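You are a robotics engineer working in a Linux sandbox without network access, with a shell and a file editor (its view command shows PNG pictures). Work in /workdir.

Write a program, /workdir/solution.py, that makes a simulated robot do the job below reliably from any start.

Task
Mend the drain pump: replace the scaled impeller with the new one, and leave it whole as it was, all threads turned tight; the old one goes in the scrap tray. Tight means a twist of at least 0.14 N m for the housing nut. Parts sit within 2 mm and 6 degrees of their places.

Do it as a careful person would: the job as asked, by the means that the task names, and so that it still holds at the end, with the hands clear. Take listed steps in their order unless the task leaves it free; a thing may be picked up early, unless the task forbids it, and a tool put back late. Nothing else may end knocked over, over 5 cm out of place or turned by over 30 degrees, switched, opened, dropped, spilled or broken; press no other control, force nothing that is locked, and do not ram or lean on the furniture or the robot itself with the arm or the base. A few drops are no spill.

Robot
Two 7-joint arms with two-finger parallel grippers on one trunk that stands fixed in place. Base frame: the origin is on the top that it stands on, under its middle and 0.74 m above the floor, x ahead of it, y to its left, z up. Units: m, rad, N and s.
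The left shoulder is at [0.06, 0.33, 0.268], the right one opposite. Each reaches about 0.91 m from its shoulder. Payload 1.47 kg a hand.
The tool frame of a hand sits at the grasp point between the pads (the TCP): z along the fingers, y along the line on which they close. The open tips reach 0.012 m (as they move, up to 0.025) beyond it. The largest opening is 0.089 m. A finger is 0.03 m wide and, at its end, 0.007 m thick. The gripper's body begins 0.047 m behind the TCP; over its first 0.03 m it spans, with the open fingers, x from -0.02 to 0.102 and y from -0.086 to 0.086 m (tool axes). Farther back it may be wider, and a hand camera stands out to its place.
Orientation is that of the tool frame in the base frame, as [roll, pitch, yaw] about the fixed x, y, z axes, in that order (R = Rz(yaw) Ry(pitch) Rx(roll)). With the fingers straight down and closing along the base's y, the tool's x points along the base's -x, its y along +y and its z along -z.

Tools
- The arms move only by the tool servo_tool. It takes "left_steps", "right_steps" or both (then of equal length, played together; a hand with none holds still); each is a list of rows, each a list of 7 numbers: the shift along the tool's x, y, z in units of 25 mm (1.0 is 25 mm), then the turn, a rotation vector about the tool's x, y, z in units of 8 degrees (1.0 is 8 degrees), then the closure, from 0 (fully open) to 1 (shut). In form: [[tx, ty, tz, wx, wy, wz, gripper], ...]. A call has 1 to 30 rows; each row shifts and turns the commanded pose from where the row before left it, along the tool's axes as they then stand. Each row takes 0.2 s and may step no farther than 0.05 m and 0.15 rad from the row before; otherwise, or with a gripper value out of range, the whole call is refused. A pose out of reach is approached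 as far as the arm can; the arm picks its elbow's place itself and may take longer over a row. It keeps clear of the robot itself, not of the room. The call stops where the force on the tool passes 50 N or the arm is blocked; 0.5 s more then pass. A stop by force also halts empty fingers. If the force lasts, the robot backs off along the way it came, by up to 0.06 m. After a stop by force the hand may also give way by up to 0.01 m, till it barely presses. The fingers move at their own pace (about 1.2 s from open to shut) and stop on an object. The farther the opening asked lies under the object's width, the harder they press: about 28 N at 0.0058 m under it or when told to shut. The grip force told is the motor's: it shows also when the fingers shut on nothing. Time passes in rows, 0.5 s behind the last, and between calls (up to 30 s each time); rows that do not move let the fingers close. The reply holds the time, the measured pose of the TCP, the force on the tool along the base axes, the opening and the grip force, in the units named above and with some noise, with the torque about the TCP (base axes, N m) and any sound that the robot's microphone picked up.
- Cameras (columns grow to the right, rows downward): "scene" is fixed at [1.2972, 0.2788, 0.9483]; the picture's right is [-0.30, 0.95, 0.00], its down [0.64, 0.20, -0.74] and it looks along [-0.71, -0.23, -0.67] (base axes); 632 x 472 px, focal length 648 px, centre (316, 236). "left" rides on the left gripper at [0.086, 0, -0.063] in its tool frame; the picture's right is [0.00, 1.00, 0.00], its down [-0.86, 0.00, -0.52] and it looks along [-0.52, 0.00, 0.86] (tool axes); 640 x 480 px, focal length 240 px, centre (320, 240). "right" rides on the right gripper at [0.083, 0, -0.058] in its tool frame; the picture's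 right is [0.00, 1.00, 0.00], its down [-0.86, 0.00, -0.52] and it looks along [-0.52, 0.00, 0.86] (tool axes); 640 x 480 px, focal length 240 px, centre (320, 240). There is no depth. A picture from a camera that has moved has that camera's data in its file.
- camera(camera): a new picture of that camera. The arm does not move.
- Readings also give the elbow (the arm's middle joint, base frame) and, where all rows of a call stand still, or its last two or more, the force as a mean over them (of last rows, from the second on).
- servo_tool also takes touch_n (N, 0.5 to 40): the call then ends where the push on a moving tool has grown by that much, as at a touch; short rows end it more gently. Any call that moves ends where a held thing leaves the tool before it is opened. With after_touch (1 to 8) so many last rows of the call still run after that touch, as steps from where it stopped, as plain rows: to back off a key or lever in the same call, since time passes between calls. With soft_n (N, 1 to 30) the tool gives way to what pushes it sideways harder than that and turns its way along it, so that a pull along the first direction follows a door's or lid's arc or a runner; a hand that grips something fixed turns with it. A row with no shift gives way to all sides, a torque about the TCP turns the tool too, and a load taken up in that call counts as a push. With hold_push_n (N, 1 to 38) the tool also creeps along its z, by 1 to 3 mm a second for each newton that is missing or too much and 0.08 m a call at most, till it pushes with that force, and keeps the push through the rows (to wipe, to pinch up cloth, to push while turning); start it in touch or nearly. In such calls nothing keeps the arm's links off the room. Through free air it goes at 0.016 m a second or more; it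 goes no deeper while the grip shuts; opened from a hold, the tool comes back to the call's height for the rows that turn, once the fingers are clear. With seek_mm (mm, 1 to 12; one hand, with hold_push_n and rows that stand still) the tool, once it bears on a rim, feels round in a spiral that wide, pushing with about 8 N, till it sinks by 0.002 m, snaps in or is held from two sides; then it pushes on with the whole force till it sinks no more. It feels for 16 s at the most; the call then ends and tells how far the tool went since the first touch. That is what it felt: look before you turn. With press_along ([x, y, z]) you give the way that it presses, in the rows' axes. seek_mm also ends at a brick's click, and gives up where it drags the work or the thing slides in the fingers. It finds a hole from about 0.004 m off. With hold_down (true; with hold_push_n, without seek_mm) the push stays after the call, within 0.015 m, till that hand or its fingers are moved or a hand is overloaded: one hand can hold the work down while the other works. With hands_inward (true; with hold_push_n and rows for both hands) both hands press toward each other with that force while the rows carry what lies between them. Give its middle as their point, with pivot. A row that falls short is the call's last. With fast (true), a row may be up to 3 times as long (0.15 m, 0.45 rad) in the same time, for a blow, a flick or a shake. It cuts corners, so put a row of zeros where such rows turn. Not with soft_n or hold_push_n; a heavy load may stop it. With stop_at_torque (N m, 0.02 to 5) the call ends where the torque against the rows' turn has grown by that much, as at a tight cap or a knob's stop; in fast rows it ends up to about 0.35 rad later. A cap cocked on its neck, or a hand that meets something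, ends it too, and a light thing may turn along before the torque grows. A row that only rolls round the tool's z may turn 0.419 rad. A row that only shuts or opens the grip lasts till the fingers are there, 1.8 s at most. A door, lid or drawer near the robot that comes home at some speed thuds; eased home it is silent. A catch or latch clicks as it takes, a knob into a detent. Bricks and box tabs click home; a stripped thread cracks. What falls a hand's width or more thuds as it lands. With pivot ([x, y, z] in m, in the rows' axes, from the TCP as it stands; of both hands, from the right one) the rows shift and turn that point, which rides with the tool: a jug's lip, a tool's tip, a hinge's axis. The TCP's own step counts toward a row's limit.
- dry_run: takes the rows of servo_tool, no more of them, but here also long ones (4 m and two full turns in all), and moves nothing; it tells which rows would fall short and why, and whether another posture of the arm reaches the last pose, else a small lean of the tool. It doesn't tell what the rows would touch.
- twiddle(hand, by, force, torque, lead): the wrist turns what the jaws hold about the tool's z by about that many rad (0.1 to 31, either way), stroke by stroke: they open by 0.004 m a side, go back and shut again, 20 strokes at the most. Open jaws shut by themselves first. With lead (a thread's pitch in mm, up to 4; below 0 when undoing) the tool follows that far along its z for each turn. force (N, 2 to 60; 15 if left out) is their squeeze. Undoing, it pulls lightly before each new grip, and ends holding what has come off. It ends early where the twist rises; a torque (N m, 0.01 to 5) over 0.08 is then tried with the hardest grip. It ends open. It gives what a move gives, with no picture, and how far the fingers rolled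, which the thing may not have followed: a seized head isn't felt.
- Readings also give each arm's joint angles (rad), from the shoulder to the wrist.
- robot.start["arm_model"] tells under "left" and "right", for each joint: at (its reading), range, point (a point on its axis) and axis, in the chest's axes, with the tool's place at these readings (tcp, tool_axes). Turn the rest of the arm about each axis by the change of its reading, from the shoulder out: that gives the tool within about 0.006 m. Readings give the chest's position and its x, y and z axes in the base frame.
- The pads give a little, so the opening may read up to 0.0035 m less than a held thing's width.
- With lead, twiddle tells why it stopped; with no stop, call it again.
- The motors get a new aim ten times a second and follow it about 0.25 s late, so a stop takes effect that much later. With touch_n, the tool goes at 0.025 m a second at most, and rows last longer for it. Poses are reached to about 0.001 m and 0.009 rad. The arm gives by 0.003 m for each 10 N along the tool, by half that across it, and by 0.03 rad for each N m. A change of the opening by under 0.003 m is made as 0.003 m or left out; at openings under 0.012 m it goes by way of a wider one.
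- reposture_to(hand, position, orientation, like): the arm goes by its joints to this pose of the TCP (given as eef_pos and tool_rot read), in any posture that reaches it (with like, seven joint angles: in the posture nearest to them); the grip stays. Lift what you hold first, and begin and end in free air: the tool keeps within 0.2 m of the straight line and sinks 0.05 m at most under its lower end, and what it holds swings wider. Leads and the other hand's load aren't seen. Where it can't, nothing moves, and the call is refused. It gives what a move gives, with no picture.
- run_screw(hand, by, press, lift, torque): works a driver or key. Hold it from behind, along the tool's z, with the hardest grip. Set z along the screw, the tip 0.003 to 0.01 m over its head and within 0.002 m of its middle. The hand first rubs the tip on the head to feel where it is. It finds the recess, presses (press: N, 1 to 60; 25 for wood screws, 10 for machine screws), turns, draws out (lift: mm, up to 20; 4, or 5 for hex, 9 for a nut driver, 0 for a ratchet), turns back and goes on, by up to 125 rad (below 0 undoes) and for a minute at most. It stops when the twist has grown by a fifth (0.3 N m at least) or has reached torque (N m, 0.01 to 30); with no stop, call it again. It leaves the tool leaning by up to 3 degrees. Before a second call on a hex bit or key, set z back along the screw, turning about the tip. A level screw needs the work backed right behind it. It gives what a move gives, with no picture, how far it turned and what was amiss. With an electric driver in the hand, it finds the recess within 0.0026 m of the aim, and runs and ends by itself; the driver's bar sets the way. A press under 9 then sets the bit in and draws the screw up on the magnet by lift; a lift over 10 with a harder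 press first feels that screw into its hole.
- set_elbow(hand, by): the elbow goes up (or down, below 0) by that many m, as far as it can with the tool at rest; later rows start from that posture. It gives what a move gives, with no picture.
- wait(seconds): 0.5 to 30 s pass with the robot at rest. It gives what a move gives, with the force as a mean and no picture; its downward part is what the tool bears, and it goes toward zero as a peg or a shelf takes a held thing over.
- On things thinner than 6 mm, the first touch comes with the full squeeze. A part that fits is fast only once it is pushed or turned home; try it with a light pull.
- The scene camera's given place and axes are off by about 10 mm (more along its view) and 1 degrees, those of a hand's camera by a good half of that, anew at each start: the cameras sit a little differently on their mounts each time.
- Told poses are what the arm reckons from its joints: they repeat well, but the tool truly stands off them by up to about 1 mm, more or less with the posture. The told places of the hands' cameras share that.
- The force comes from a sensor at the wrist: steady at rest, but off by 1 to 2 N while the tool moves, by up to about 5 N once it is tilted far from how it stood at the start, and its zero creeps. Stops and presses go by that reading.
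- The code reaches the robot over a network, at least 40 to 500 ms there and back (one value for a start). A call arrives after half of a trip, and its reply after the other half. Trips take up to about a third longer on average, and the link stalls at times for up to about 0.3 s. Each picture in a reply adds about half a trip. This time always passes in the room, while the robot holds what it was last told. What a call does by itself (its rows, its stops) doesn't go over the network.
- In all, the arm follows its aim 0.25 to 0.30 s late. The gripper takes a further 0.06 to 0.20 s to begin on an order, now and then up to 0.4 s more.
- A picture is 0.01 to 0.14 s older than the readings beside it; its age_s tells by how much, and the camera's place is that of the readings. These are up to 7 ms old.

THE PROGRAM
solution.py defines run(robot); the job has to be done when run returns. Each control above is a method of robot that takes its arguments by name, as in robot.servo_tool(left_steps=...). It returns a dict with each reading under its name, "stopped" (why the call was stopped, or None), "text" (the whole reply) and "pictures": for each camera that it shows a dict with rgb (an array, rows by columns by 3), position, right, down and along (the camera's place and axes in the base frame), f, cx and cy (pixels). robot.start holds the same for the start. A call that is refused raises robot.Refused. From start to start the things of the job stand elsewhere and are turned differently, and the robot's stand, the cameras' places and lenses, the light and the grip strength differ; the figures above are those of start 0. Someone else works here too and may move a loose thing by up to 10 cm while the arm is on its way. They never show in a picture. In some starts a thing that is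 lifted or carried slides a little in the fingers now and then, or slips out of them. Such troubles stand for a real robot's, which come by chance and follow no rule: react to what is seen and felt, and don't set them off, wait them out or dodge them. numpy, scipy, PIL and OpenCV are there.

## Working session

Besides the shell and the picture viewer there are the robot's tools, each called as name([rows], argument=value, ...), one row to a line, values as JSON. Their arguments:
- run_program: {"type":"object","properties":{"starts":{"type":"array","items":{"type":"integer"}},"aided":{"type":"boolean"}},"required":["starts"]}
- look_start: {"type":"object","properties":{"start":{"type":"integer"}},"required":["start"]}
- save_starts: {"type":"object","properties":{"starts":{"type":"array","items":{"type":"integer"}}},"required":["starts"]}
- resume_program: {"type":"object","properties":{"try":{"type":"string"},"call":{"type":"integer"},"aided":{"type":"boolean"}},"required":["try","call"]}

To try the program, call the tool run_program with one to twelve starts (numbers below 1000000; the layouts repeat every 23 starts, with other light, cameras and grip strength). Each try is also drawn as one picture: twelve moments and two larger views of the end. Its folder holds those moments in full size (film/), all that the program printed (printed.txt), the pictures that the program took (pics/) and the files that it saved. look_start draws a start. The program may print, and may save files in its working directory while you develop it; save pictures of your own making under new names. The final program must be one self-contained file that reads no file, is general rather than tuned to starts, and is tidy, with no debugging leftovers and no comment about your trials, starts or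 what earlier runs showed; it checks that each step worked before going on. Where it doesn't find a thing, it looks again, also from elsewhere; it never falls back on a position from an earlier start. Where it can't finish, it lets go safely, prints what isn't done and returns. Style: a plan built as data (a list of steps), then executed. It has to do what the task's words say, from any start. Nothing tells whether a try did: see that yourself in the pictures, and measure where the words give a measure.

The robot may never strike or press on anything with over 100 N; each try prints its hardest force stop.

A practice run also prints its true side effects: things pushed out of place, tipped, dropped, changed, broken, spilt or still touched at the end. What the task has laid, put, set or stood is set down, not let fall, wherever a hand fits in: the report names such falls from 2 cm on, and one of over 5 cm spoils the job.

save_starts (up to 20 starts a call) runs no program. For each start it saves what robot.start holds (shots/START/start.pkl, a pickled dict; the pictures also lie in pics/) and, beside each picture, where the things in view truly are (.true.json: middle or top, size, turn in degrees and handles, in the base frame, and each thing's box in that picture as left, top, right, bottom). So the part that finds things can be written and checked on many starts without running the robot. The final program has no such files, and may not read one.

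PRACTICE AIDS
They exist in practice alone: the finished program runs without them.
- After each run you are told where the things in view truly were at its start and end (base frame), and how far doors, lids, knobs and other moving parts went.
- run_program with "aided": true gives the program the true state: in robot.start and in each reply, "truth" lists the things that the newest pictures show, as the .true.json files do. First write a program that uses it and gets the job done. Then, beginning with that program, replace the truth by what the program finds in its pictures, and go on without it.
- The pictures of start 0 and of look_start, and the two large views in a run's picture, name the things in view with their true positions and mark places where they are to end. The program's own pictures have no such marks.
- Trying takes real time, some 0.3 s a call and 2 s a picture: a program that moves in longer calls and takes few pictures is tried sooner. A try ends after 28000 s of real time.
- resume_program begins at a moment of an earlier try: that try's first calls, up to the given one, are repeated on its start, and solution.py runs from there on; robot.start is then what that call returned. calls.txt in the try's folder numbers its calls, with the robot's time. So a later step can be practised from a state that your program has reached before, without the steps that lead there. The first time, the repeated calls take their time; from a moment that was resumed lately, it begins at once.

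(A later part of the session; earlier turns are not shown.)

```bash
cd /workdir; cat src/b_vision.py
```

```text
# ---------------------------------------------------------------------------- pictures

CELL = 0.004
GRID = np.stack(np.meshgrid(np.arange(-0.5, 1.0, CELL), np.arange(-1.0, 1.0, CELL), [0.0],
                            indexing="ij"), -1)[:, :, 0]
UNDER_ROBOT = np.mgrid[0:0.2:0.01, -0.45:0.45:0.01, 0:1].reshape(3, -1).T
LEAFLET_WIDTH, LEAFLET_DEPTH, LEAFLET_HEIGHT = 0.42, 0.193, 0.265
LEAFLET_LEAN = np.radians(30)
FINGER_ROW = 270              # the fingers show below this row of a hand's picture


def blur(image, sigma):
    return cv2.GaussianBlur(np.asarray(image, np.float32), (0, 0), sigma)


def disc(outer, inner=-1.0):
    size = int(np.ceil(outer))
    distance = np.hypot(*np.mgrid[-size:size + 1, -size:size + 1])
    return ((distance <= outer) & (distance > inner)).astype(np.float32)


def ring_mean(image, outer, inner=-1.0, cell=CELL):
    """The mean of a top-down image over a disc or ring round each of its cells."""
    kernel = disc(outer / cell, inner / cell)
    return cv2.filter2D(np.asarray(image, np.float32), -1, kernel / kernel.sum(),
                        borderType=cv2.BORDER_CONSTANT)


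def opened(mask, radius):
    kernel = disc(radius).astype(np.uint8)
    return cv2.morphologyEx(mask.astype(np.uint8), cv2.MORPH_OPEN, kernel) > 0


def distance_map(point, points=GRID):
    return np.hypot(points[..., 0] - point[0], points[..., 1] - point[1])


def peak(score, points=GRID):
    index = np.unravel_index(np.argmax(score), score.shape)
    return points[index].copy(), float(score[index])


def patch(centre, half, cell):
    """A level square of points round a centre."""
    steps = np.arange(-round(half / cell), round(half / cell) + 1) * cell
    return centre + np.stack(np.meshgrid(steps, steps, [0.0], indexing="ij"), -1)[:, :, 0]


class View:
    """A hand camera's picture, sorted by colour and tied to the base frame."""

    def __init__(self, picture, mount, ground=UNDER_ROBOT):
        left, _, right = np.linalg.svd([picture[axis] for axis in ("right", "down", "along")])
        self.told_axes = (left @ right).T
        self.told_eye = np.asarray(picture["position"], float)
        self.focal = picture["f"]
        self.middle = np.array([picture["cx"], picture["cy"]]) - 0.5
        self.mount = mount
        self.rgb = np.asarray(picture["rgb"], np.float32)
        self.sort_colours(ground)

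    def sort_colours(self, ground):
        """Rate each pixel against the brown of the table, sampled at the ground points."""
        log = np.log(blur(self.rgb, 0.8) + 3)
        sharp = log[..., 0] - log[..., 1], log[..., 1] - log[..., 2], log[..., 1]
        red, yellow, light = (blur(channel, 1.5) for channel in sharp)
        warm = (red > 0.1) & (red < 0.55) & (yellow > 0.06) & (yellow < 0.65)
        warm &= (red > 0.5 * yellow) & (red < 2 * yellow)
        bare = self.sample(opened(warm, 3), ground) > 0.99
        if bare.sum() > 30:
            usual = [np.median(self.sample(c, ground)[bare]) for c in (yellow - red, light)]
        else:
            usual = [np.median(c[warm]) if warm.any() else 0.0 for c in (yellow - red, light)]
        yellower, lighter = yellow - red - usual[0], light - usual[1]
        self.brown = warm & (yellower > -0.2) & (yellower / 0.2 + np.maximum(lighter, -0.1) / 0.9 < 0.9)
        self.floor = (yellow > 0.2) & (red > 0) & ~self.brown
        labels, _ = ndimage.label(opened(self.brown, 2))
        self.table = np.isin(labels, labels[opened(self.brown, 7)]) & (labels > 0)
        red, yellow, self.light = sharp[0], sharp[1], sharp[2] - usual[1]
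        self.grey = ramp(red, 0.1, 0.03) * ramp(red, -0.3, -0.2) * ramp(yellow, 0.25, 0.15)
        self.pale = self.grey * ramp(self.light, 0.1, 0.5)
        self.red = ramp(red - yellow, 0.2, 0.4)
        self.brass = ramp(yellow - red, 0.1, 0.3) * ramp(self.light, 0.0, 0.4)
        self.yellow = ramp(yellow - red - usual[0], 0.1, 0.3) * ramp(yellow, 0.05, 0.2)

    def golden(self):
        return self.yellow * ramp(self.light, -1.6, -1.0)

    def plain(self):
        return self.grey * ramp(self.light, -0.5, 0.1)

    def mottled(self):
        corners = cv2.cornerMinEigenVal(np.exp(self.light).astype(np.float32), 3, 3)
        specks = blur(ramp(np.sqrt(np.abs(corners)), 0.04, 0.08), 2.5)
        return cv2.morphologyEx(ramp(specks, 0.55, 0.85), cv2.MORPH_CLOSE, disc(6).astype(np.uint8))

    @property
    def eye(self):
        return self.told_eye + self.told_axes @ self.mount[:3]

    @property
    def yaw(self):
        return azimuth(self.told_axes[:, 0]) + np.pi / 2

    def project(self, points, mount=None):
        """Pixels of points; mount is the camera's shift and turn from where it is told to be."""
        mount = self.mount if mount is None else mount
        axes = self.told_axes @ Rotation.from_rotvec(mount[3:]).as_matrix()
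        rays = (points - self.told_eye - self.told_axes @ mount[:3]) @ axes
        return rays[..., :2] / np.maximum(rays[..., 2:], 1e-3) * self.focal + self.middle

    def sample(self, image, points):
        """The image's values where it shows the points; zero outside it."""
        pixels = np.clip(self.project(points), -9, 2000).astype(np.float32)
        values = cv2.remap(np.asarray(image, np.float32), np.atleast_2d(pixels[..., 0]),
                           np.atleast_2d(pixels[..., 1]), cv2.INTER_LINEAR)
        return values.reshape(points.shape[:-1] + image.shape[2:])


# ---------------------------------------------------------------------------- finding things from afar

def map_table(views):
    """How many views show bare table at each cell of the grid."""
    votes = sum(view.sample(view.table, GRID) for view in views)
    against = sum(view.sample(view.floor, GRID) for view in views)
    labels, _ = ndimage.label(opened((votes > 0.5) & (blur(votes, 2) > blur(against, 2)), 3))
    support = np.bincount(labels.ravel(), weights=(votes * (labels > 0)).ravel())
    return votes * (labels == np.argmax(support)) * (labels > 0)


def on_table(table):
    """The cells within the table's outline, whatever stands on them."""
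    outline = np.zeros(table.shape, np.uint8)
    cells = cv2.findNonZero((table > 0).astype(np.uint8))
    if cells is not None:
        cv2.fillConvexPoly(outline, cv2.convexHull(cells), 1)
    return outline > 0


def spot_pump(views, table):
    """The pump shows as three brass blobs on a circle. Gives its middle, a nut's bearing, a score."""
    blobs = 0
    for view in views:
        brass = view.sample(view.brass, GRID + 0.088 * UP)
        blobs = blobs + np.clip(ring_mean(brass, 0.009) - ring_mean(brass, 0.03, 0.02), 0, 1)
    blobs = blur(blobs, 1.0)
    covered = on_table(table) & (ring_mean(table > 0, 0.04) < 0.3)
    best = None, 0.0, 0.0
    for bearing in np.radians(np.arange(0, 120, 4)):
        shifts = np.rint(STUD_CIRCLE / CELL * heading(bearing + np.radians([0, 120, 240]))).astype(int)
        product = np.prod([np.roll(blobs, -shift[:2], (0, 1)) for shift in shifts], 0)
        middle, score = peak(np.cbrt(product) * covered)
        if score > best[2]:
            best = middle, bearing, score
    return best


def tray_score(views):
    return sum(ramp(ring_mean(view.sample(view.red, GRID + 0.018 * UP), 0.06), 0.3, 1.0) for view in views)


def impeller_score(views):
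    """The new impeller shows as a pale disc with table all round it."""
    level = GRID + 0.008 * UP
    return sum(ring_mean(view.sample(view.pale, level), 0.019)
               * ramp(ring_mean(view.sample(view.brown, level), 0.046, 0.034), 0.6, 0.9) for view in views)


def spot_leaflet(table, pump):
    """The middle and yaw of the leaflet's front edge, from the gap that it leaves in the table."""
    bare = blur(table > 0, 1.5)
    along = np.linspace(-1, 1, 20) * (LEAFLET_WIDTH / 2 - 0.015)
    ends = np.array([-1, 1]) * (LEAFLET_WIDTH / 2 + 0.015)
    probes = [(u, v, -1 / 60) for u in along for v in (0.012, 0.06, 0.12)]
    probes += [(u, -0.012, 1 / 40) for u in along] + [(u, v, 1 / 12) for u in ends for v in (0.01, 0.03, 0.05)]
    u, v, weights = np.array(probes).T

    def score(poses):
        x, y, yaw = poses.T[..., None]
        cos, sin = np.cos(yaw), np.sin(yaw)
        cells = [(x + cos * u - sin * v - GRID[0, 0, 0]) / CELL, (y + sin * u + cos * v - GRID[0, 0, 1]) / CELL]
        faces_pump = (pump[1] - y) * cos - (pump[0] - x) * sin < -0.05
        return ndimage.map_coordinates(bare, cells, order=1) @ weights * faces_pump[:, 0]

    borders = GRID[::3, ::3][np.abs(bare[::3, ::3] - 0.5) < 0.4]
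    poses = np.array([(x, y, yaw) for x, y, _ in borders for yaw in np.radians(np.arange(0, 360, 6))])
    poses = poses[np.argsort(-np.concatenate([score(some) for some in np.array_split(poses, 20)]))[:20]]
    for step in (0.008, 0.004, 0.002):
        poses = (poses[:, None] + np.mgrid[-2:3, -2:3, -2:3].reshape(3, -1).T * [step, step, 4 * step]).reshape(-1, 3)
        poses = poses[np.argsort(-score(poses))[:4]]
    return poses[0] if score(poses[:1])[0] > 0.6 else None


# ---------------------------------------------------------------------------- measuring from close by
# Each locator gives the foot and the yaw of an upright thing within an area, or None.

FINE = 0.0004


@dataclass
class Area:
    """Where to look for a foot: within reach of a point and level with it, but not at taken places."""
    middle: np.ndarray
    reach: float
    taken: list = field(default_factory=list)
    yaw: float = None            # the thing's yaw, where that is roughly known

    def points(self, height, margin, cell=FINE):
        return patch(self.middle + height * UP, self.reach + margin, cell)

    def peak(self, score, points):
        allowed = distance_map(self.middle, points) < self.reach
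        for place in self.taken:
            allowed &= distance_map(place, points) > 0.015
        return peak(score * allowed, points)


def fine_mean(image, outer, inner=-1.0):
    return ring_mean(image, outer, inner, FINE)


def rim_step(image, radius):
    """How much brighter a fine top-down image is just inside a circle than just outside it."""
    return fine_mean(image, radius, radius - 0.0016) - fine_mean(image, radius + 0.0016, radius)


def bore_middle(view, near, radius):
    """The middle of a dark bore in a bright level face."""
    for _ in range(3):
        points = patch(near, radius + 0.0025, FINE / 2)
        out = distance_map(near, points) - radius
        value = view.sample(view.rgb[..., :2].mean(-1), points)
        face, bore = np.median(value[(out > 0.0012) & (out < 0.0022)]), value[out < -radius / 2].mean()
        weight = ramp((face - value) / max(face - bore, 1.0), 0.3, 0.7) * (out < 0.002)
        if weight.any():
            near = np.tensordot(weight, points, 2) / weight.sum()
    return near


def locate_nut(view, area):
    points = area.points(NUT.height, 0.012)
    light = view.sample(view.light, points)
    bore = fine_mean(light, 0.0085, 0.0045) - fine_mean(light, 0.0022)
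    bright = ramp(fine_mean(ramp(light, 0.0, 0.3), 0.0085, 0.0045), 0.7, 0.95)
    brass = ramp(fine_mean(view.sample(view.brass, points), 0.011, 0.004), 0.0, 0.15)
    top, score = area.peak(bore * bright * (0.3 + 0.7 * brass), points)
    return (bore_middle(view, top, 0.0027) - NUT.height * UP, 0.0) if score > 0.12 else None


def locate_housing(view, area):
    points = area.points(0.005, 0.07)
    flange = fine_mean(view.sample(view.pale, points), 0.06, 0.04)
    middle, score = area.peak(rim_step(view.sample(view.light, points), 0.063) * ramp(flange, 0.2, 0.5), points)
    if score < 0.1:
        return None
    yaws = np.radians(np.arange(0, 360, 0.5)) if area.yaw is None else area.yaw + np.radians(np.arange(-20, 20, 0.5))
    holes = middle + STUD_CIRCLE * heading(yaws[:, None] + STUD_ANGLES)
    around = holes[..., None, :] + 0.0065 * heading(np.arange(8) * np.pi / 4)
    face = np.sort(view.sample(view.light, around.reshape(len(yaws), -1, 3)).reshape(-1, 3, 8))[..., 1]
    darkness = np.clip(face - view.sample(view.light, holes), 0, 0.8)
    outlet = middle + 0.012 * UP + np.linspace(0.05, 0.074, 7)[:, None] * heading(yaws)[:, None]
    best = np.argmax(darkness.sum(1) + 0.3 * view.sample(view.pale, outlet).mean(1))
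    seen = darkness[best] > 0.25
    if seen.sum() < 2:
        return None
    found = np.array([bore_middle(view, hole, 0.0035) for hole in holes[best, seen]])

    def misfit(guess):
        return (guess[:2] + STUD_CIRCLE * heading(guess[2] + STUD_ANGLES[seen])[:, :2] - found[:, :2]).ravel()

    fit = least_squares(misfit, np.r_[middle[:2], yaws[best]], x_scale=1e-3).x
    return at_height(fit, area.middle[2]), fit[2]


def locate_impeller(view, area):
    points = area.points(0.0015, 0.027)
    pale = view.sample(view.pale, points)
    rim = rim_step(view.sample(view.light, points), IMPELLER.radius) + rim_step(pale, IMPELLER.radius)
    middle, score = area.peak(rim * ramp(fine_mean(pale, 0.023), 0.1, 0.4), points)
    if score < 0.2:
        return None
    pose = np.array([middle[0], middle[1], 0.0])
    for steps in (np.mgrid[0:1, 0:1, 0:60], np.mgrid[-8:9, -8:9, -4:5]):
        poses = pose + steps.reshape(3, -1).T * [0.0002, 0.0002, np.radians(1)]
        pose = poses[np.argmax(vane_score(view, poses, area.middle[2]))]
    return at_height(pose, area.middle[2]), pose[2]


def vane_score(view, poses, level):
    """How well the tops of the six vanes show as bright lines, for rows of x, y and yaw."""
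    yaws = poses[:, 2:] + np.repeat(np.arange(6) * np.pi / 3, 8)
    middles = np.c_[poses[:, :2], np.full(len(poses), level + VANE_HEIGHT)]
    tops = middles[:, None] + np.tile(np.linspace(0.011, 0.023, 8), 6)[:, None] * heading(yaws)
    left, top, right = (view.sample(view.light, tops + aside * heading(yaws + np.pi / 2)) for aside in (-0.002, 0, 0.002))
    return np.clip(top - np.maximum(left, right), -0.1, 0.2).mean(1)


def locate_scaled(view, area):
    """The scaled impeller shows as a mottled disc on an even ground."""
    points = area.points(0.008, 0.036)
    mottled = view.sample(ramp(np.abs(view.light - blur(view.light, 3)), 0.04, 0.15), points)
    middle, score = area.peak(fine_mean(mottled, 0.024) - fine_mean(mottled, 0.035, 0.028), points)
    return (at_height(middle, area.middle[2]), 0.0) if score > 0.25 else None


def locate_tray(view, area):
    cell = 0.001
    points = area.points(0.02, 0.09, cell)
    labels, _ = ndimage.label(opened(view.sample(view.red, points) > 0.5, 2))
    sizes = np.bincount(labels.ravel())[1:] * cell ** 2
    if not (sizes > 0.005).any():
        return None
    middle, sides, angle = cv2.minAreaRect((points[labels == 1 + np.argmax(sizes)][:, :2] / cell).astype(np.float32))
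    whole = np.abs(np.sort(sides)[::-1] * cell - TRAY_SIZE[:2]).max() < 0.018
    return (at_height(middle, 0.0) * cell, np.radians(angle + 90 * (sides[1] > sides[0]))) if whole else None


def calibrate(views, middle, yaw, doubt):
    """Fit the camera's mount, and the pump's middle and outlet yaw, to the nuts in the views.

    doubt is how far the given middle may be off. Gives the three, or None where they don't fit.
    """
    sightings = []
    for view in views:
        nuts = [locate_nut(view, Area(seat, 0.04)) for seat in nut_seats(middle, yaw)]
        sightings += [(view, index, view.project(nut[0] + NUT.height * UP)) for index, nut in enumerate(nuts) if nut]
    if len(sightings) < 8:
        return None

    def misfit(guess, turn):
        tops = np.roll(nut_seats(guess[6:8], guess[8]), turn, 0) + NUT.height * UP
        seen = [view.project(tops[index], guess[:6]) - pixel for view, index, pixel in sightings]
        return np.concatenate(seen + [guess[:3] * 20, guess[3:6] * 15, (guess[6:8] - middle[:2]) * 0.2 / doubt])

    fits = []
    for turn in range(3):
        start = np.r_[np.zeros(6), middle[:2], yaw + turn * 2 * np.pi / 3]
        fits.append(least_squares(misfit, start, args=(turn,), loss="soft_l1", f_scale=0.5, x_scale=1e-3))
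    best = min(fits, key=lambda fit: fit.cost)
    if np.percentile(np.abs(best.fun[:2 * len(sightings)]), 75) > 1.0:
        return None
    return best.x[:6], at_height(best.x[6:8], 0.0), best.x[8]


# ---------------------------------------------------------------------------- parts that have gone astray

def ray_gap(eyes, rays, foot, axis, drums):
    """By about how much rays pass a stack of drums; below zero where they hit it."""
    relative = eyes - foot
    start, rate = relative @ axis, rays @ axis + 1e-9
    ahead, square = (relative * rays).sum(-1), (relative ** 2).sum(-1)

    def off_axis(level):
        run = (level - start) / rate
        return np.sqrt(np.maximum(square + 2 * run * ahead + run ** 2 - level ** 2, 0))

    nearest, gaps = start + rate * (start * rate - ahead) / (1.0001 - rate ** 2), []
    for radius, bottom, top in drums:
        beyond = np.maximum(nearest - top, bottom - nearest)
        side = np.maximum(off_axis(nearest) - radius, beyond)
        gaps.append(np.where(beyond < 0, side, np.minimum(side, off_axis(np.clip(nearest, bottom, top)) - radius)))
    return np.min(gaps, 0)


def unhidden(view, points, part, others):
    """Which points a view shows clear of the fingers, of things in front and of things like the part."""
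    pixels, rays = view.project(points), unit(points - view.eye)
    clear = ((pixels > 0) & (pixels < (2 * view.middle[0], FINGER_ROW))).all(-1)
    for thing in others:
        drums = [drum for drum in thing.drums
                 if thing.colour is part.colour or thing.foot[2] + drum[2] > points[..., 2].mean()]
        if drums:
            clear &= ray_gap(view.eye, rays, thing.foot, thing.axis, drums) > 0.003
    return clear


def spot_part(views, part, others, area, bearing):
    """The likeliest place for a part's middle, and a score; bearing tells where a part can lie at all."""
    size, colours, best = max(0.7 * part.radius, 0.009), [part.colour(view) for view in views], (None, 0.0)
    for level in np.arange(0.012, 0.1, 0.016):
        points, score = area.points(level, 3 * size, size / 4), 0.0
        for view, colour in zip(views, colours):
            shown = view.sample(colour, points) * unhidden(view, points, part, others)
            score += ring_mean(shown, size, cell=size / 4) - ring_mean(shown, 2.8 * size, 2 * size, size / 4)
        best = max(best, area.peak(score * bearing(points) / len(views), points), key=lambda found: found[1])
    return best


class Sighting:
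    """Where some views show a part's colour round a point, as a bundle of rays."""

    def __init__(self, views, part, near, others):
        self.kind, self.near = part.kind, near
        self.cell = (np.hypot(part.drums[0][0], part.kind.height / 2) + 0.017) / 24
        across, down = np.mgrid[-24:25, -24:25][..., None] * self.cell
        bundles = []
        for view in views:
            sideways = unit(np.cross(near - view.eye, view.told_axes[:, 1]))
            points = near + across * sideways + down * unit(np.cross(near - view.eye, sideways))
            pixels_a_cell = self.cell * view.focal / np.linalg.norm(near - view.eye)
            shown = view.sample(blur(part.colour(view), max(0.3, pixels_a_cell / 2)), points)
            clear = unhidden(view, points, part, others)
            bundles.append((np.tile(view.eye, (clear.sum(), 1)), unit(points - view.eye)[clear], shown[clear]))
        self.eyes, self.rays, self.shown = (np.concatenate(column) for column in zip(*bundles))

    def outline(self, foot, axis, soft, every=1):
        """How much of the part's colour the rays would show with the part in a pose."""
        eyes, rays = self.eyes[::every], self.rays[::every]
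        outline, rate = ramp(ray_gap(eyes, rays, foot, axis, self.kind.drums), soft, -soft), rays @ axis + 1e-9
        for radius, level in self.kind.bores:
            mouth = foot + level * axis - eyes
            off = np.linalg.norm(rays * (mouth @ axis / rate)[:, None] - mouth, axis=1)
            outline *= 1 - ramp(off - radius, soft, -soft) * ramp(-rate if level else rate, 0.1, 0.4)
        return outline

    def match(self, foot, axis):
        """How well a pose of the part fits what is shown, from 0 to 1."""
        outline = self.outline(foot, axis, self.cell)
        shown = self.shown * (ray_gap(self.eyes, self.rays, foot, axis, self.kind.drums) < 0.008)
        return float(np.minimum(outline, shown).sum() / (np.maximum(outline, shown).sum() + 5))

    def pose(self):
        """The foot and the axis that fit best."""
        kind = self.kind

        def misfit(guess, soft, every):
            foot, axis = guess[:3] - kind.height / 2 * unit(guess[3:]), unit(guess[3:])
            return np.r_[self.outline(foot, axis, soft, every) - self.shown[::every],
                         3000 * min(0.0, lowest(foot, axis, kind.drums)), np.linalg.norm(guess[3:]) - 1]

        guesses = [np.r_[self.near, leaning(yaw, np.radians(rest))]
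                   for rest in kind.rests for yaw in (YAWS[::4] if rest % 180 else YAWS[:1])]
        for soft, every in ((2.5 * self.cell, 2), (self.cell, 1)):
            fits = [least_squares(misfit, guess, args=(soft, every), x_scale=[0.01] * 3 + [0.5] * 3, max_nfev=15)
                    for guess in guesses]
            guesses = [fit.x for fit in sorted(fits, key=lambda fit: fit.cost)[:3]]
        axis = unit(guesses[0][3:])
        return guesses[0][:3] - kind.height / 2 * axis, axis
```

```bash
cd /workdir; cat src/c_motion.py
```

```text
# ---------------------------------------------------------------------------- keeping clear

POLE = np.array([(-0.012 - 0.26 * (z - 0.1), 0.0, z, 0.028) for z in np.arange(0.12, 0.9, 0.025)]
                + [(x, 0.0, 0.112, 0.03) for x in np.arange(-0.07, 0.04, 0.021)])
POLE_FOOT = Thing("pole", np.zeros(3), ((0.052, 0.0, 0.09),))
ARM_BASE = ((0.068, 0.0, 0.3),)
ARM_MARGIN = 0.035            # the robot keeps its arms this far apart
FINGERTIP = 0.025             # beyond the TCP, with the jaws nearly shut
FINGER_WIDTH = 0.03
WIDEST = 0.0888
UNKNOWN_HEIGHT = 0.29         # what may stand on the table before it has been surveyed


def ball_gap(centres, balls):
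    return (np.linalg.norm(centres[..., None, :] - balls[:, :3], axis=-1) - balls[:, 3]).min(-1)


def leaflet_gap(centres, leaflet):
    """Distance from the wedge that the leaflet and its stand fill, less a margin."""
    x, y, yaw = leaflet
    relative = centres - (x, y, 0.0)
    along, behind, z = relative @ heading(yaw), relative @ heading(yaw + np.pi / 2), relative[..., 2]
    slope = LEAFLET_DEPTH / LEAFLET_HEIGHT - np.tan(LEAFLET_LEAN)
    profile = np.max([z * np.sin(LEAFLET_LEAN) - behind * np.cos(LEAFLET_LEAN),
                      (behind - LEAFLET_DEPTH + slope * z) / np.hypot(1, slope), z - LEAFLET_HEIGHT], 0)
    beside = np.abs(along) - LEAFLET_WIDTH / 2
    return np.where((profile > 0) & (beside > 0), np.hypot(profile, beside), np.maximum(profile, beside)) - 0.015


def hand_balls(opening, hold):
    """Balls (x, y, z, radius; tool frame) that cover the wrist, the hand and the foot of what it holds."""
    jaw = max(opening, hold.width if hold else 0.0) / 2
    balls = [(0, 0, -0.21, 0.055), (0, 0, -0.16, 0.052), (0, 0, -0.1, 0.05), (0.072, 0, -0.078, 0.036)]
    for side in (-1, 1):
        balls += [(0, side * (0.03 + 0.46 * jaw), -0.085, 0.036), (0, side * (jaw + 0.016), -0.035, 0.022),
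                  (0, side * (jaw + 0.006), -0.006, 0.017),
                  (0.008, side * (jaw + 0.003), 0.017, 0.008), (-0.008, side * (jaw + 0.003), 0.017, 0.008)]
    if hold:
        size, plane = NUT.radius, np.linalg.svd([hold.axis])[2][1:]
        radius = max(hold.part.drums[0][0] if hold.exact else hold.part.radius, size)
        rim = (radius - size) * heading(np.arange(16) * np.pi / 8)[:, :2] @ plane
        outlet = (hold.part.radius - size) * heading(-hold.yaw)
        balls += [(*centre, size) for centre in hold.foot + (size - 0.002) * hold.axis + np.vstack([rim, outlet])]
    return np.array(balls, float)


class Room:
    """What is known to stand round the arms."""

    def __init__(self):
        self.arms = []
        self.table = None
        self.leaflet = None
        self.pump = None         # one drum round the whole of it
        self.pump_body = []
        self.tray = None
        self.parts = []
        self.strays = []         # things that were only felt

    def other(self, arm):
        return self.arms[1 - self.arms.index(arm)]

    def things(self, but=(), closely=False):
        """What stands on the table, with the pump as a whole or, closely, piece by piece."""
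        places = ("table", "fallen", "tray", "pump") if closely else ("table", "fallen")
        things = (closely and self.pump_body or [self.pump]) + [self.tray] + self.strays
        things += [part for part in self.parts if part.place in places]
        return [thing for thing in things if thing is not None and thing not in but]

    def fit_pump(self):
        """Make the drum round the pump as tall as what is on it."""
        tops = [part.foot[2] + part.kind.height for part in self.parts if part.place == "pump"]
        self.pump.drums = ((PUMP_RADIUS, 0.0, max([0.086] + tops) + 0.002),)

    def clearance(self, points, things):
        """How far points are from the pole, the leaflet and the given things."""
        gaps = [ball_gap(points, POLE)] + [thing.gap(points) for thing in [POLE_FOOT, *things]]
        if self.leaflet is not None:
            gaps.append(leaflet_gap(points, self.leaflet))
        return np.min(gaps, 0)

    def gaps(self, arm, joints, opening, things, other_parked=True):
        """For each set of joint angles, the least gap between the arm and the things or the robot."""
        centres, radii = arm.balls(joints, opening)
        other = self.other(arm)
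        other_centres, other_radii = other.balls((other.parking if other_parked else other.joints)[None], WIDEST)
        gaps = self.clearance(centres, [other.base] + things)
        gaps = np.minimum(gaps, ball_gap(centres, np.c_[other_centres[0], other_radii + ARM_MARGIN]))
        hand, bulky = slice(arm.LINK_BALLS, None), radii > 0.02
        gaps[:, hand] = np.minimum(gaps[:, hand], arm.base.gap(centres[:, hand]))
        gaps[:, bulky] = np.minimum(gaps[:, bulky], centres[:, bulky, 2])
        if self.table is None:
            gaps[:, hand] = np.minimum(gaps[:, hand], centres[:, hand, 2] - UNKNOWN_HEIGHT)
        return (gaps - radii).min(1)

    def in_sight(self, point, eyes, things):
        """Which of the eyes have nothing between them and a point."""
        return self.clearance(point + np.linspace(0.05, 1, 40)[:, None, None] * (eyes - point), things).min(0) > 0

    def floor_under(self, point):
        return TRAY_FLOOR if replace(self.tray, hollow=False).gap(at_height(point, 0.0)) < 0 else 0.0


# ---------------------------------------------------------------------------- the arms

SWIVELS = (0.0, -0.5, 0.5, -1.0)      # settings of the third joint, which swings the elbow aside
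TRAVEL_HEIGHTS = np.arange(0.10, 0.43, 0.02)
DETOURS = np.vstack([size * heading(np.arange(8) * np.pi / 4) for size in (0.06, 0.14)])
PARKINGS = ((1.95, -0.95), (-2.2, -0.95))    # first joint and bearing of the hand
ROLL_ROW = 0.41
WIDEST_ROLL = 2.4
LEAN = 0.25                           # of the upper arm, outwards, while the hand is raised


class Link:
    """The robot, with its latest readings."""

    def __init__(self, robot):
        self.robot = robot
        self.readings = robot.start

    def call(self, tool, **arguments):
        try:
            reply = getattr(self.robot, tool)(**arguments)
        except self.robot.Refused as refusal:
            raise Refusal(f"{tool} was refused: {refusal}") from None
        if "left_eef_pos" in reply:
            self.readings = reply
        return reply


class Arm:
    """One arm: its readings, its kinematics and its moves."""
    LINK_BALLS = 10

    def __init__(self, name, link, room):
        self.name, self.link, self.room = name, link, room
        start = link.robot.start
        model, chest = start["arm_model"][name], np.array(start["chest position"])
        self.zero = np.array(model["at"])
        self.limits = np.array(model["range"]).T
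        self.pivots = np.array(model["point"]) + chest
        self.hinges = np.array(model["axis"]) / np.linalg.norm(model["axis"], axis=1, keepdims=True)
        self.zero_pose = np.array(model["tcp"]) + chest, np.array(model["tool_axes"]).T
        self.side = np.sign(self.hinges[0, 2])
        self.base = Thing(name + " base", at_height(self.pivots[0], 0.0), ARM_BASE)
        self.mount = np.zeros(6)
        self.opening = WIDEST
        self.hold = None
        self.aim = self.point, self.axes
        self.parking = self.raised(*PARKINGS[0]).joints
        self.parked = False
        self.calibrated = False
        self.tried = []          # joint angles that the present step has gone for

    def reading(self, key):
        return np.array(self.link.readings[f"{self.name}_{key}"], float)

    @property
    def point(self):
        return self.reading("eef_pos")

    @property
    def axes(self):
        return Rotation.from_euler("xyz", self.reading("tool_rot")).as_matrix()

    @property
    def joints(self):
        return self.reading("joint angles")

    @property
    def width(self):
        return float(self.reading("gripper_width"))

    @property
    def twist(self):
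        return float(self.reading("torque")[2])

    def bearing(self, point):
        """A point's direction from the arm's base; it counts inwards from straight ahead."""
        return self.side * float(azimuth(point - self.base.foot))

    # kinematics

    def forward(self, joints):
        """The joints' pivots and hinges and the tool's point and axes, for rows of joint angles."""
        turn, shift = np.tile(np.eye(3), (len(joints), 1, 1)), np.zeros((len(joints), 3))
        pivots, hinges = [], []
        for pivot, hinge, angle in zip(self.pivots, self.hinges, (joints - self.zero).T):
            pivots.append(turn @ pivot + shift)
            hinges.append(turn @ hinge)
            turn = turn @ Rotation.from_rotvec(angle[:, None] * hinge).as_matrix()
            shift = pivots[-1] - turn @ pivot
        return np.stack(pivots, 1), np.stack(hinges, 1), turn @ self.zero_pose[0] + shift, turn @ self.zero_pose[1]

    def inverse(self, points, axes, seeds, keep_swivel=False):
        """Joint angles near the seeds for tool poses, and which of the poses they reach."""
        joints, free = np.array(seeds, float), [joint for joint in range(7) if joint != 2 or not keep_swivel]
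        for _ in range(25):
            pivots, hinges, tool, tool_axes = self.forward(joints)
            error = np.c_[points - tool, 0.3 * Rotation.from_matrix(axes @ tool_axes.swapaxes(1, 2)).as_rotvec()]
            if np.abs(error).max() < 1e-4:
                break
            rates = np.concatenate([np.cross(hinges, tool[:, None] - pivots), 0.3 * hinges], 2)[:, free]
            step = np.linalg.solve(rates @ rates.swapaxes(1, 2) + 1e-4 * np.eye(len(free)), rates @ error[..., None])[..., 0]
            joints[:, free] += step / np.maximum(1, np.abs(step).max(1, keepdims=True) / 0.4)
        joints[:, 6] = wrap(joints[:, 6])
        inside = ((joints > self.limits[0] + 0.02) & (joints < self.limits[1] - 0.02)).all(1)
        return joints, inside & (np.abs(error).max(1) < 1e-3) & (joints[:, 3] > 0.6)

    def seeds(self, points, axes, swivel):
        bearing = azimuth(points - self.base.foot)
        seeds = np.tile([0.0, 0.0, swivel, 2.0, 0.0, 1.2, 0.0], (len(points), 1))
        seeds[:, 0] = self.side * bearing - 0.8 * swivel
        seeds[:, 6] = self.side * wrap(bearing - yaw_of(axes))
        return seeds

    def balls(self, joints, opening):
        """Centres and radii of balls that cover the links, and then the hand."""
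        pivots, hinges, tool, axes = self.forward(joints)
        shoulder, elbow, wrist = pivots[:, 1], pivots[:, 3], pivots[:, 5]
        links = [shoulder + 0.085 * self.side * hinges[:, 1], elbow - 0.06 * self.side * hinges[:, 3]]
        links += [shoulder + share * (elbow - shoulder) for share in (0.35, 0.7, 1.0)]
        links += [wrist - back * hinges[:, 4] * self.side for back in (0.34, 0.27, 0.2, 0.13, 0.065)]
        hand = hand_balls(opening, self.hold)
        centres = [np.stack(links + [wrist], 1), tool[:, None] + hand[:, :3] @ axes.swapaxes(1, 2)]
        return np.concatenate(centres, 1), np.r_[[0.052] * (self.LINK_BALLS + 1), hand[:, 3]]

    def postures(self, poses, opening, things, backs=(0.03, 0.06, 0.1), least=0.004):
        """The postures, best first, that take one of the poses (point, axes, cost) and can back out of it."""
        points, axes, cost = (np.array(column * len(SWIVELS)) for column in zip(*poses))
        seeds = np.vstack([self.seeds(points[:len(poses)], axes[:len(poses)], swivel) for swivel in SWIVELS])
        joints, good = self.inverse(points, axes, seeds, keep_swivel=True)
        good &= (np.abs(joints[:, 6]) < 2.8) & (joints[:, 3] > 1.05) & (joints[:, 3] < 3.05) & (joints[:, 5] > 0.3)
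        gaps = np.where(good, self.room.gaps(self, joints, opening, things), -1.0)
        for back in backs:
            left = gaps > least
            if left.any():
                behind, good = self.inverse(points[left] - back * axes[left, :, 2], axes[left], joints[left])
                gaps[left] = np.minimum(gaps[left], np.where(good, self.room.gaps(self, behind, opening, things), -1.0))
        change = np.abs(joints - self.joints)
        cost = cost + 3 * ramp(gaps, 0.03, 0.0) + 3 * ramp(gaps, 0.004, -0.004) + 0.6 * np.abs(joints[:, 2])
        cost += 0.1 * joints[:, 6] ** 2 + (0.5 * (change[:, 2] + change[:, 6]) if self.hold else 0.1 * change[:, 6])
        for tried in self.tried:
            cost += np.abs(joints - tried).max(1) < 0.3
        return [Posture(points[i], axes[i], joints[i]) for i in np.argsort(cost) if gaps[i] > least]

    def turning_room(self, point):
        """The upright posture at a nut that leaves most room to roll, and how far it may each way."""
        rolls = np.arange(-2.7, 2.71, 0.1)
        best, best_worth, things = (None, 0.0), 0.0, self.room.things(but=[self.room.pump])
        for swivel in SWIVELS:
            points = point + np.array([0.0, 0.035, 0.07])[:, None] * UP
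            axes = np.tile(pointing_down(self.side * self.bearing(point)), (3, 1, 1))
            joints, good = self.inverse(points, axes, self.seeds(points, axes, swivel), keep_swivel=True)
            rolled = np.repeat(joints[:, None], len(rolls), 1)
            rolled[..., 6] = rolls
            gaps = self.room.gaps(self, rolled.reshape(-1, 7), NUT.opening, things).reshape(3, -1).min(0)
            spare = ndimage.distance_transform_edt(np.r_[0, gaps > 0.002, 0])[1:-1] * 0.1 - 0.1
            worth = (np.minimum(spare, WIDEST_ROLL) - 0.02 * np.abs(rolls) - 0.2 * abs(swivel)) * good.all()
            middle = np.argmax(worth)
            if worth[middle] > best_worth:
                yaw = yaw_of(self.forward(rolled[0, [middle]])[3][0])
                best = Posture(point, pointing_down(yaw), rolled[0, middle]), float(min(spare[middle], WIDEST_ROLL))
                best_worth = worth[middle]
        return best

    # moves

    def row(self, shift=(0, 0, 0), turn=(0, 0, 0)):
        closure = 1 - self.opening / WIDEST
        return [float(value) for value in (*np.divide(shift, 0.025), *np.degrees(turn) / 8, closure)]

    def rows_through(self, points, axes):
        """Rows that take the aim through a series of tool poses."""
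        froms = np.vstack([[self.aim[0]], points[:-1]]), np.vstack([[self.aim[1]], axes[:-1]])
        return [self.row((point - last) @ stand, Rotation.from_matrix(stand.T @ pose).as_rotvec())
                for point, pose, last, stand in zip(points, axes, *froms)]

    def line(self, point, axes=None, pace=0.03):
        """Rows that take the tool straight to a point, by at most pace each, while it turns to the axes."""
        here, now = self.aim
        turn = np.zeros(3) if axes is None else Rotation.from_matrix(now.T @ axes).as_rotvec()
        count = int(max(np.linalg.norm(point - here) / pace, np.linalg.norm(turn) / 0.14)) + 1
        shares = np.arange(1, count + 1)[:, None] / count
        return self.rows_through(here + shares * (point - here), now @ Rotation.from_rotvec(shares * turn).as_matrix())

    def roll(self, angle, pace=ROLL_ROW):
        """Rows that turn the downward tool about itself; angles above zero undo a nut."""
        count = int(abs(angle) / pace) + 1
        return [self.row(turn=(0, 0, -angle / count))] * count

    def jaws(self, opening):
        self.opening = opening
        return [self.row()]

    def still(self):
        """Rows in which the arm catches up with its aim."""
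        return [self.row()] * 2

    def play(self, rows, **guards):
        """Run rows. True where a guard ended them; any other stop is trouble."""
        for first in range(0, len(rows), 30):
            point, axes = self.aim
            for row in np.array(rows[first:first + 30]):
                point = point + axes @ row[:3] * 0.025
                axes = axes @ Rotation.from_rotvec(np.radians(row[3:6]) * 8).as_matrix()
            stop = self.send("servo_tool", (point, axes), **{self.name + "_steps": rows[first:first + 30]}, **guards)
            if stop and (not guards or "blocked" in stop):
                raise Trouble(f"the {self.name} arm was {stop}")
            if stop:
                return True
        return False

    def send(self, tool, aim, **arguments):
        """Call a tool that moves the arm to a new aim; gives why it was stopped, if it was."""
        stop = self.link.call(tool, **arguments)["stopped"]
        lost = stop or "hold_push_n" in arguments or np.linalg.norm(aim[0] - self.point) > 0.004
        self.aim, self.parked = (self.point, self.axes) if lost else aim, False
        if self.hold and (self.width < self.hold.width / 2 or "left the tool" in (stop or "")):
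            part, self.hold = self.hold.part, None
            part.foot, part.place = at_height(self.point, 0.0), "lost"
            raise Trouble(f"the {part.name} slipped out of the fingers")
        return stop

    def release(self):
        self.hold = None
        self.play(self.jaws(min(WIDEST, max(self.opening, self.width + 0.012))))

    def move(self, point, axes=None, pace=0.03, **guards):
        """Go straight to a pose. True where a guard ended the move."""
        for _ in range(2):
            if self.play(self.line(point, axes, pace) + [self.row()], **guards):
                return True
            if np.linalg.norm(point - self.point) < 0.003:
                return False
        raise Trouble(f"the {self.name} arm falls short")

    def shift(self, shift, pace=0.03, **guards):
        return self.move(self.aim[0] + shift, pace=pace, **guards)

    def back(self, distance, **guards):
        return self.shift(-distance * self.aim[1][:, 2], **guards)

    def way_is_clear(self, stops):
        path = np.vstack([np.linspace(a, b, 16) for a, b in zip(stops, stops[1:])])
        gaps = self.room.gaps(self, path, self.opening, self.room.things(), other_parked=False)
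        heights = self.forward(path)[2][:, 2]
        return (gaps.min() > max(0.001, min(0.012, gaps[0] - 0.002, gaps[-1] - 0.002))
                and heights.min() > min(heights[0], heights[-1], 0.15) - 0.03)

    def swing(self, goal):
        """Go to joint angles, in arcs that are short enough to stay near their chords."""
        if np.abs(goal - self.joints).max() < 0.01:
            return
        count = int(np.abs(goal - self.joints)[:4].max() / 1.3) + 1
        for joints in np.linspace(self.joints, goal, count + 1)[1:]:
            steps = int(np.abs(joints - self.joints).sum() / 0.07) + 1
            _, _, points, axes = self.forward(np.linspace(self.joints, joints, steps + 1)[1:])
            try:
                stop = self.send("reposture_to", (points[-1], axes[-1]), hand=self.name, position=points[-1].tolist(),
                                 orientation=Rotation.from_matrix(axes[-1]).as_euler("xyz").tolist(), like=joints.tolist())
            except Refusal:
                stop = self.play(self.rows_through(points, axes) + [self.row()])
            if stop:
                raise Trouble(f"the {self.name} arm was {stop}")

    def column(self, point, axes, seed):
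        """The heights that the tool reaches from a point straight up, each with its joint angles."""
        heights = np.r_[point[2], TRAVEL_HEIGHTS[TRAVEL_HEIGHTS > point[2] + 0.003]]
        joints, good = self.inverse(np.array([at_height(point, height) for height in heights]),
                                    np.tile(axes, (len(heights), 1, 1)), np.tile(seed, (len(heights), 1)))
        gaps = self.room.gaps(self, joints, self.opening, self.room.things(closely=True))
        count = max(1, int(np.cumprod(good & (gaps > min(gaps[0], 0.0) - 0.003)).sum()))
        return list(zip(heights[:count], joints[:count]))

    def routes(self, point, goal):
        """Ways to a point over a posture, the plainest first: a height to rise to and joint angles to pass."""
        here, legs = self.point, []
        columns = self.column(here, self.axes, self.joints), self.column(point, goal.axes, goal.joints)
        for level in sorted({max(height, TRAVEL_HEIGHTS[0]) for column in columns for height, _ in column}):
            (height, first), (_, last) = ([column[0], *(stop for stop in column if stop[0] <= level)][-1]
                                          for column in columns)
            legs.append((height, first, last))
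            yield height, [first, last]
        for height, first, last in legs:
            yield height, [first, self.raised(first[0], self.bearing(here), first[6]).joints,
                           self.raised(last[0], self.bearing(point), last[6]).joints, last]
        for height, first, last in legs[1::2]:
            _, _, middle, axes = self.forward((first + last)[None] / 2)
            vias, good = self.inverse(middle + DETOURS, np.repeat(axes, len(DETOURS), 0),
                                      np.tile((first + last) / 2, (len(DETOURS), 1)))
            for via in vias[good]:
                for roll in (via[6], first[6], last[6]):
                    yield height, [first, np.r_[via[:6], roll], last]

    def travel(self, goals, back=0.0):
        """Rise, swing over and come down to some way before the first posture that has a clear way; gives it."""
        for goal in goals[:5]:
            point = goal.backed(back)
            self.tried.append(goal.joints)
            for height, stops in self.routes(point, goal):
                if self.way_is_clear(stops):
                    if height > self.point[2] + 0.002:
                        self.move(at_height(self.aim[0], height))
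                    for stop in stops[1:]:
                        self.swing(stop)
                    if np.linalg.norm(point - self.aim[0]) + np.abs(goal.axes - self.aim[1]).max() > 0.001:
                        self.move(point, goal.axes)
                    return goal
        raise NoWay(f"the {self.name} arm has no clear way")

    def skim(self, goal, back):
        """Carry a part straight to some way before a near posture, low over what lies between, if that is open."""
        here, point, things = self.aim[0], goal.backed(back), self.room.things(closely=True)
        change = np.abs(goal.joints - self.joints)
        if apart(here, point) > 0.35 or change[2] > 0.65 or np.abs(goal.axes[2] - self.aim[1][2]).max() > 0.03:
            return False
        count = int(max(apart(here, point) / 0.01, (change[0] + change[2] + change[6]) / 0.12)) + 2
        points, seeds = np.linspace(here, point, count), np.linspace(self.joints, goal.joints, count)
        axes = np.array([pointing_down(yaw, tilt_of(goal.axes)) for yaw in yaw_of(self.forward(seeds)[3])])
        balls, heights = hand_balls(self.opening, self.hold), np.arange(0.04, 0.22, 0.003)
        centres = (points * (1, 1, 0))[:, None] + balls[:, :3] @ axes.swapaxes(1, 2) + heights[:, None, None, None] * UP
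        gaps = np.minimum(self.room.clearance(centres, things), centres[..., 2] - 0.022) - balls[:, 3]
        needed = ((gaps.min(2) < 0.009) * heights[:, None]).max(0) + 0.003
        spacing = np.linalg.norm(points[:, None, :2] - points[:, :2], axis=-1)
        points[:, 2] = (needed - 1.5 * np.maximum(spacing - 0.012, 0.0)).max(1)
        joints, good = self.inverse(points, axes, seeds)
        if not good.all() or self.room.gaps(self, joints, self.opening, things).min() < 0.004:
            return False
        self.tried.append(goal.joints)
        self.play(self.line(points[0], axes[0]) + self.rows_through(points, axes)[1:] + [self.row()])
        if abs(goal.joints[2] - self.joints[2]) > 0.15:
            self.swing(self.inverse(points[-1:], axes[-1:], goal.joints[None])[0][0])
        self.move(point, goal.axes)
        return True

    def raised(self, shoulder, bearing, roll=0.0):
        """The posture with the forearm level and the hand high over the table, pointing down."""
        lean, swivel = -np.copysign(LEAN, shoulder), bearing - shoulder
        joints = np.array([[shoulder, lean, swivel, 1.57 - lean * np.cos(swivel), 0.0, 1.57, roll]])
        for _ in range(5):
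            _, hinges, point, axes = self.forward(joints)
            fingers = axes[0, :, 2]
            joints[0, 4:6] += np.linalg.lstsq(np.cross(hinges[0, 4:6], fingers).T, -UP - fingers, rcond=None)[0]
        return Posture(point[0], axes[0], joints[0])

    def park(self):
        """Stand aside, with the shoulder's bulge turned away from the middle of the table."""
        if self.parked:
            return
        for shoulder, bearing in PARKINGS:
            try:
                self.travel([self.raised(shoulder, bearing)])
            except NoWay:
                continue
            self.parking, self.parked = self.joints, True
            return
        raise NoWay(f"the {self.name} arm cannot stand aside")

    def look(self):
        picture = self.link.call("camera", camera=self.name)["pictures"][self.name]
        if self.room.table is None:
            return View(picture, self.mount)
        return View(picture, self.mount, GRID[::4, ::4][self.room.table[::4, ::4] > 1.5])
```

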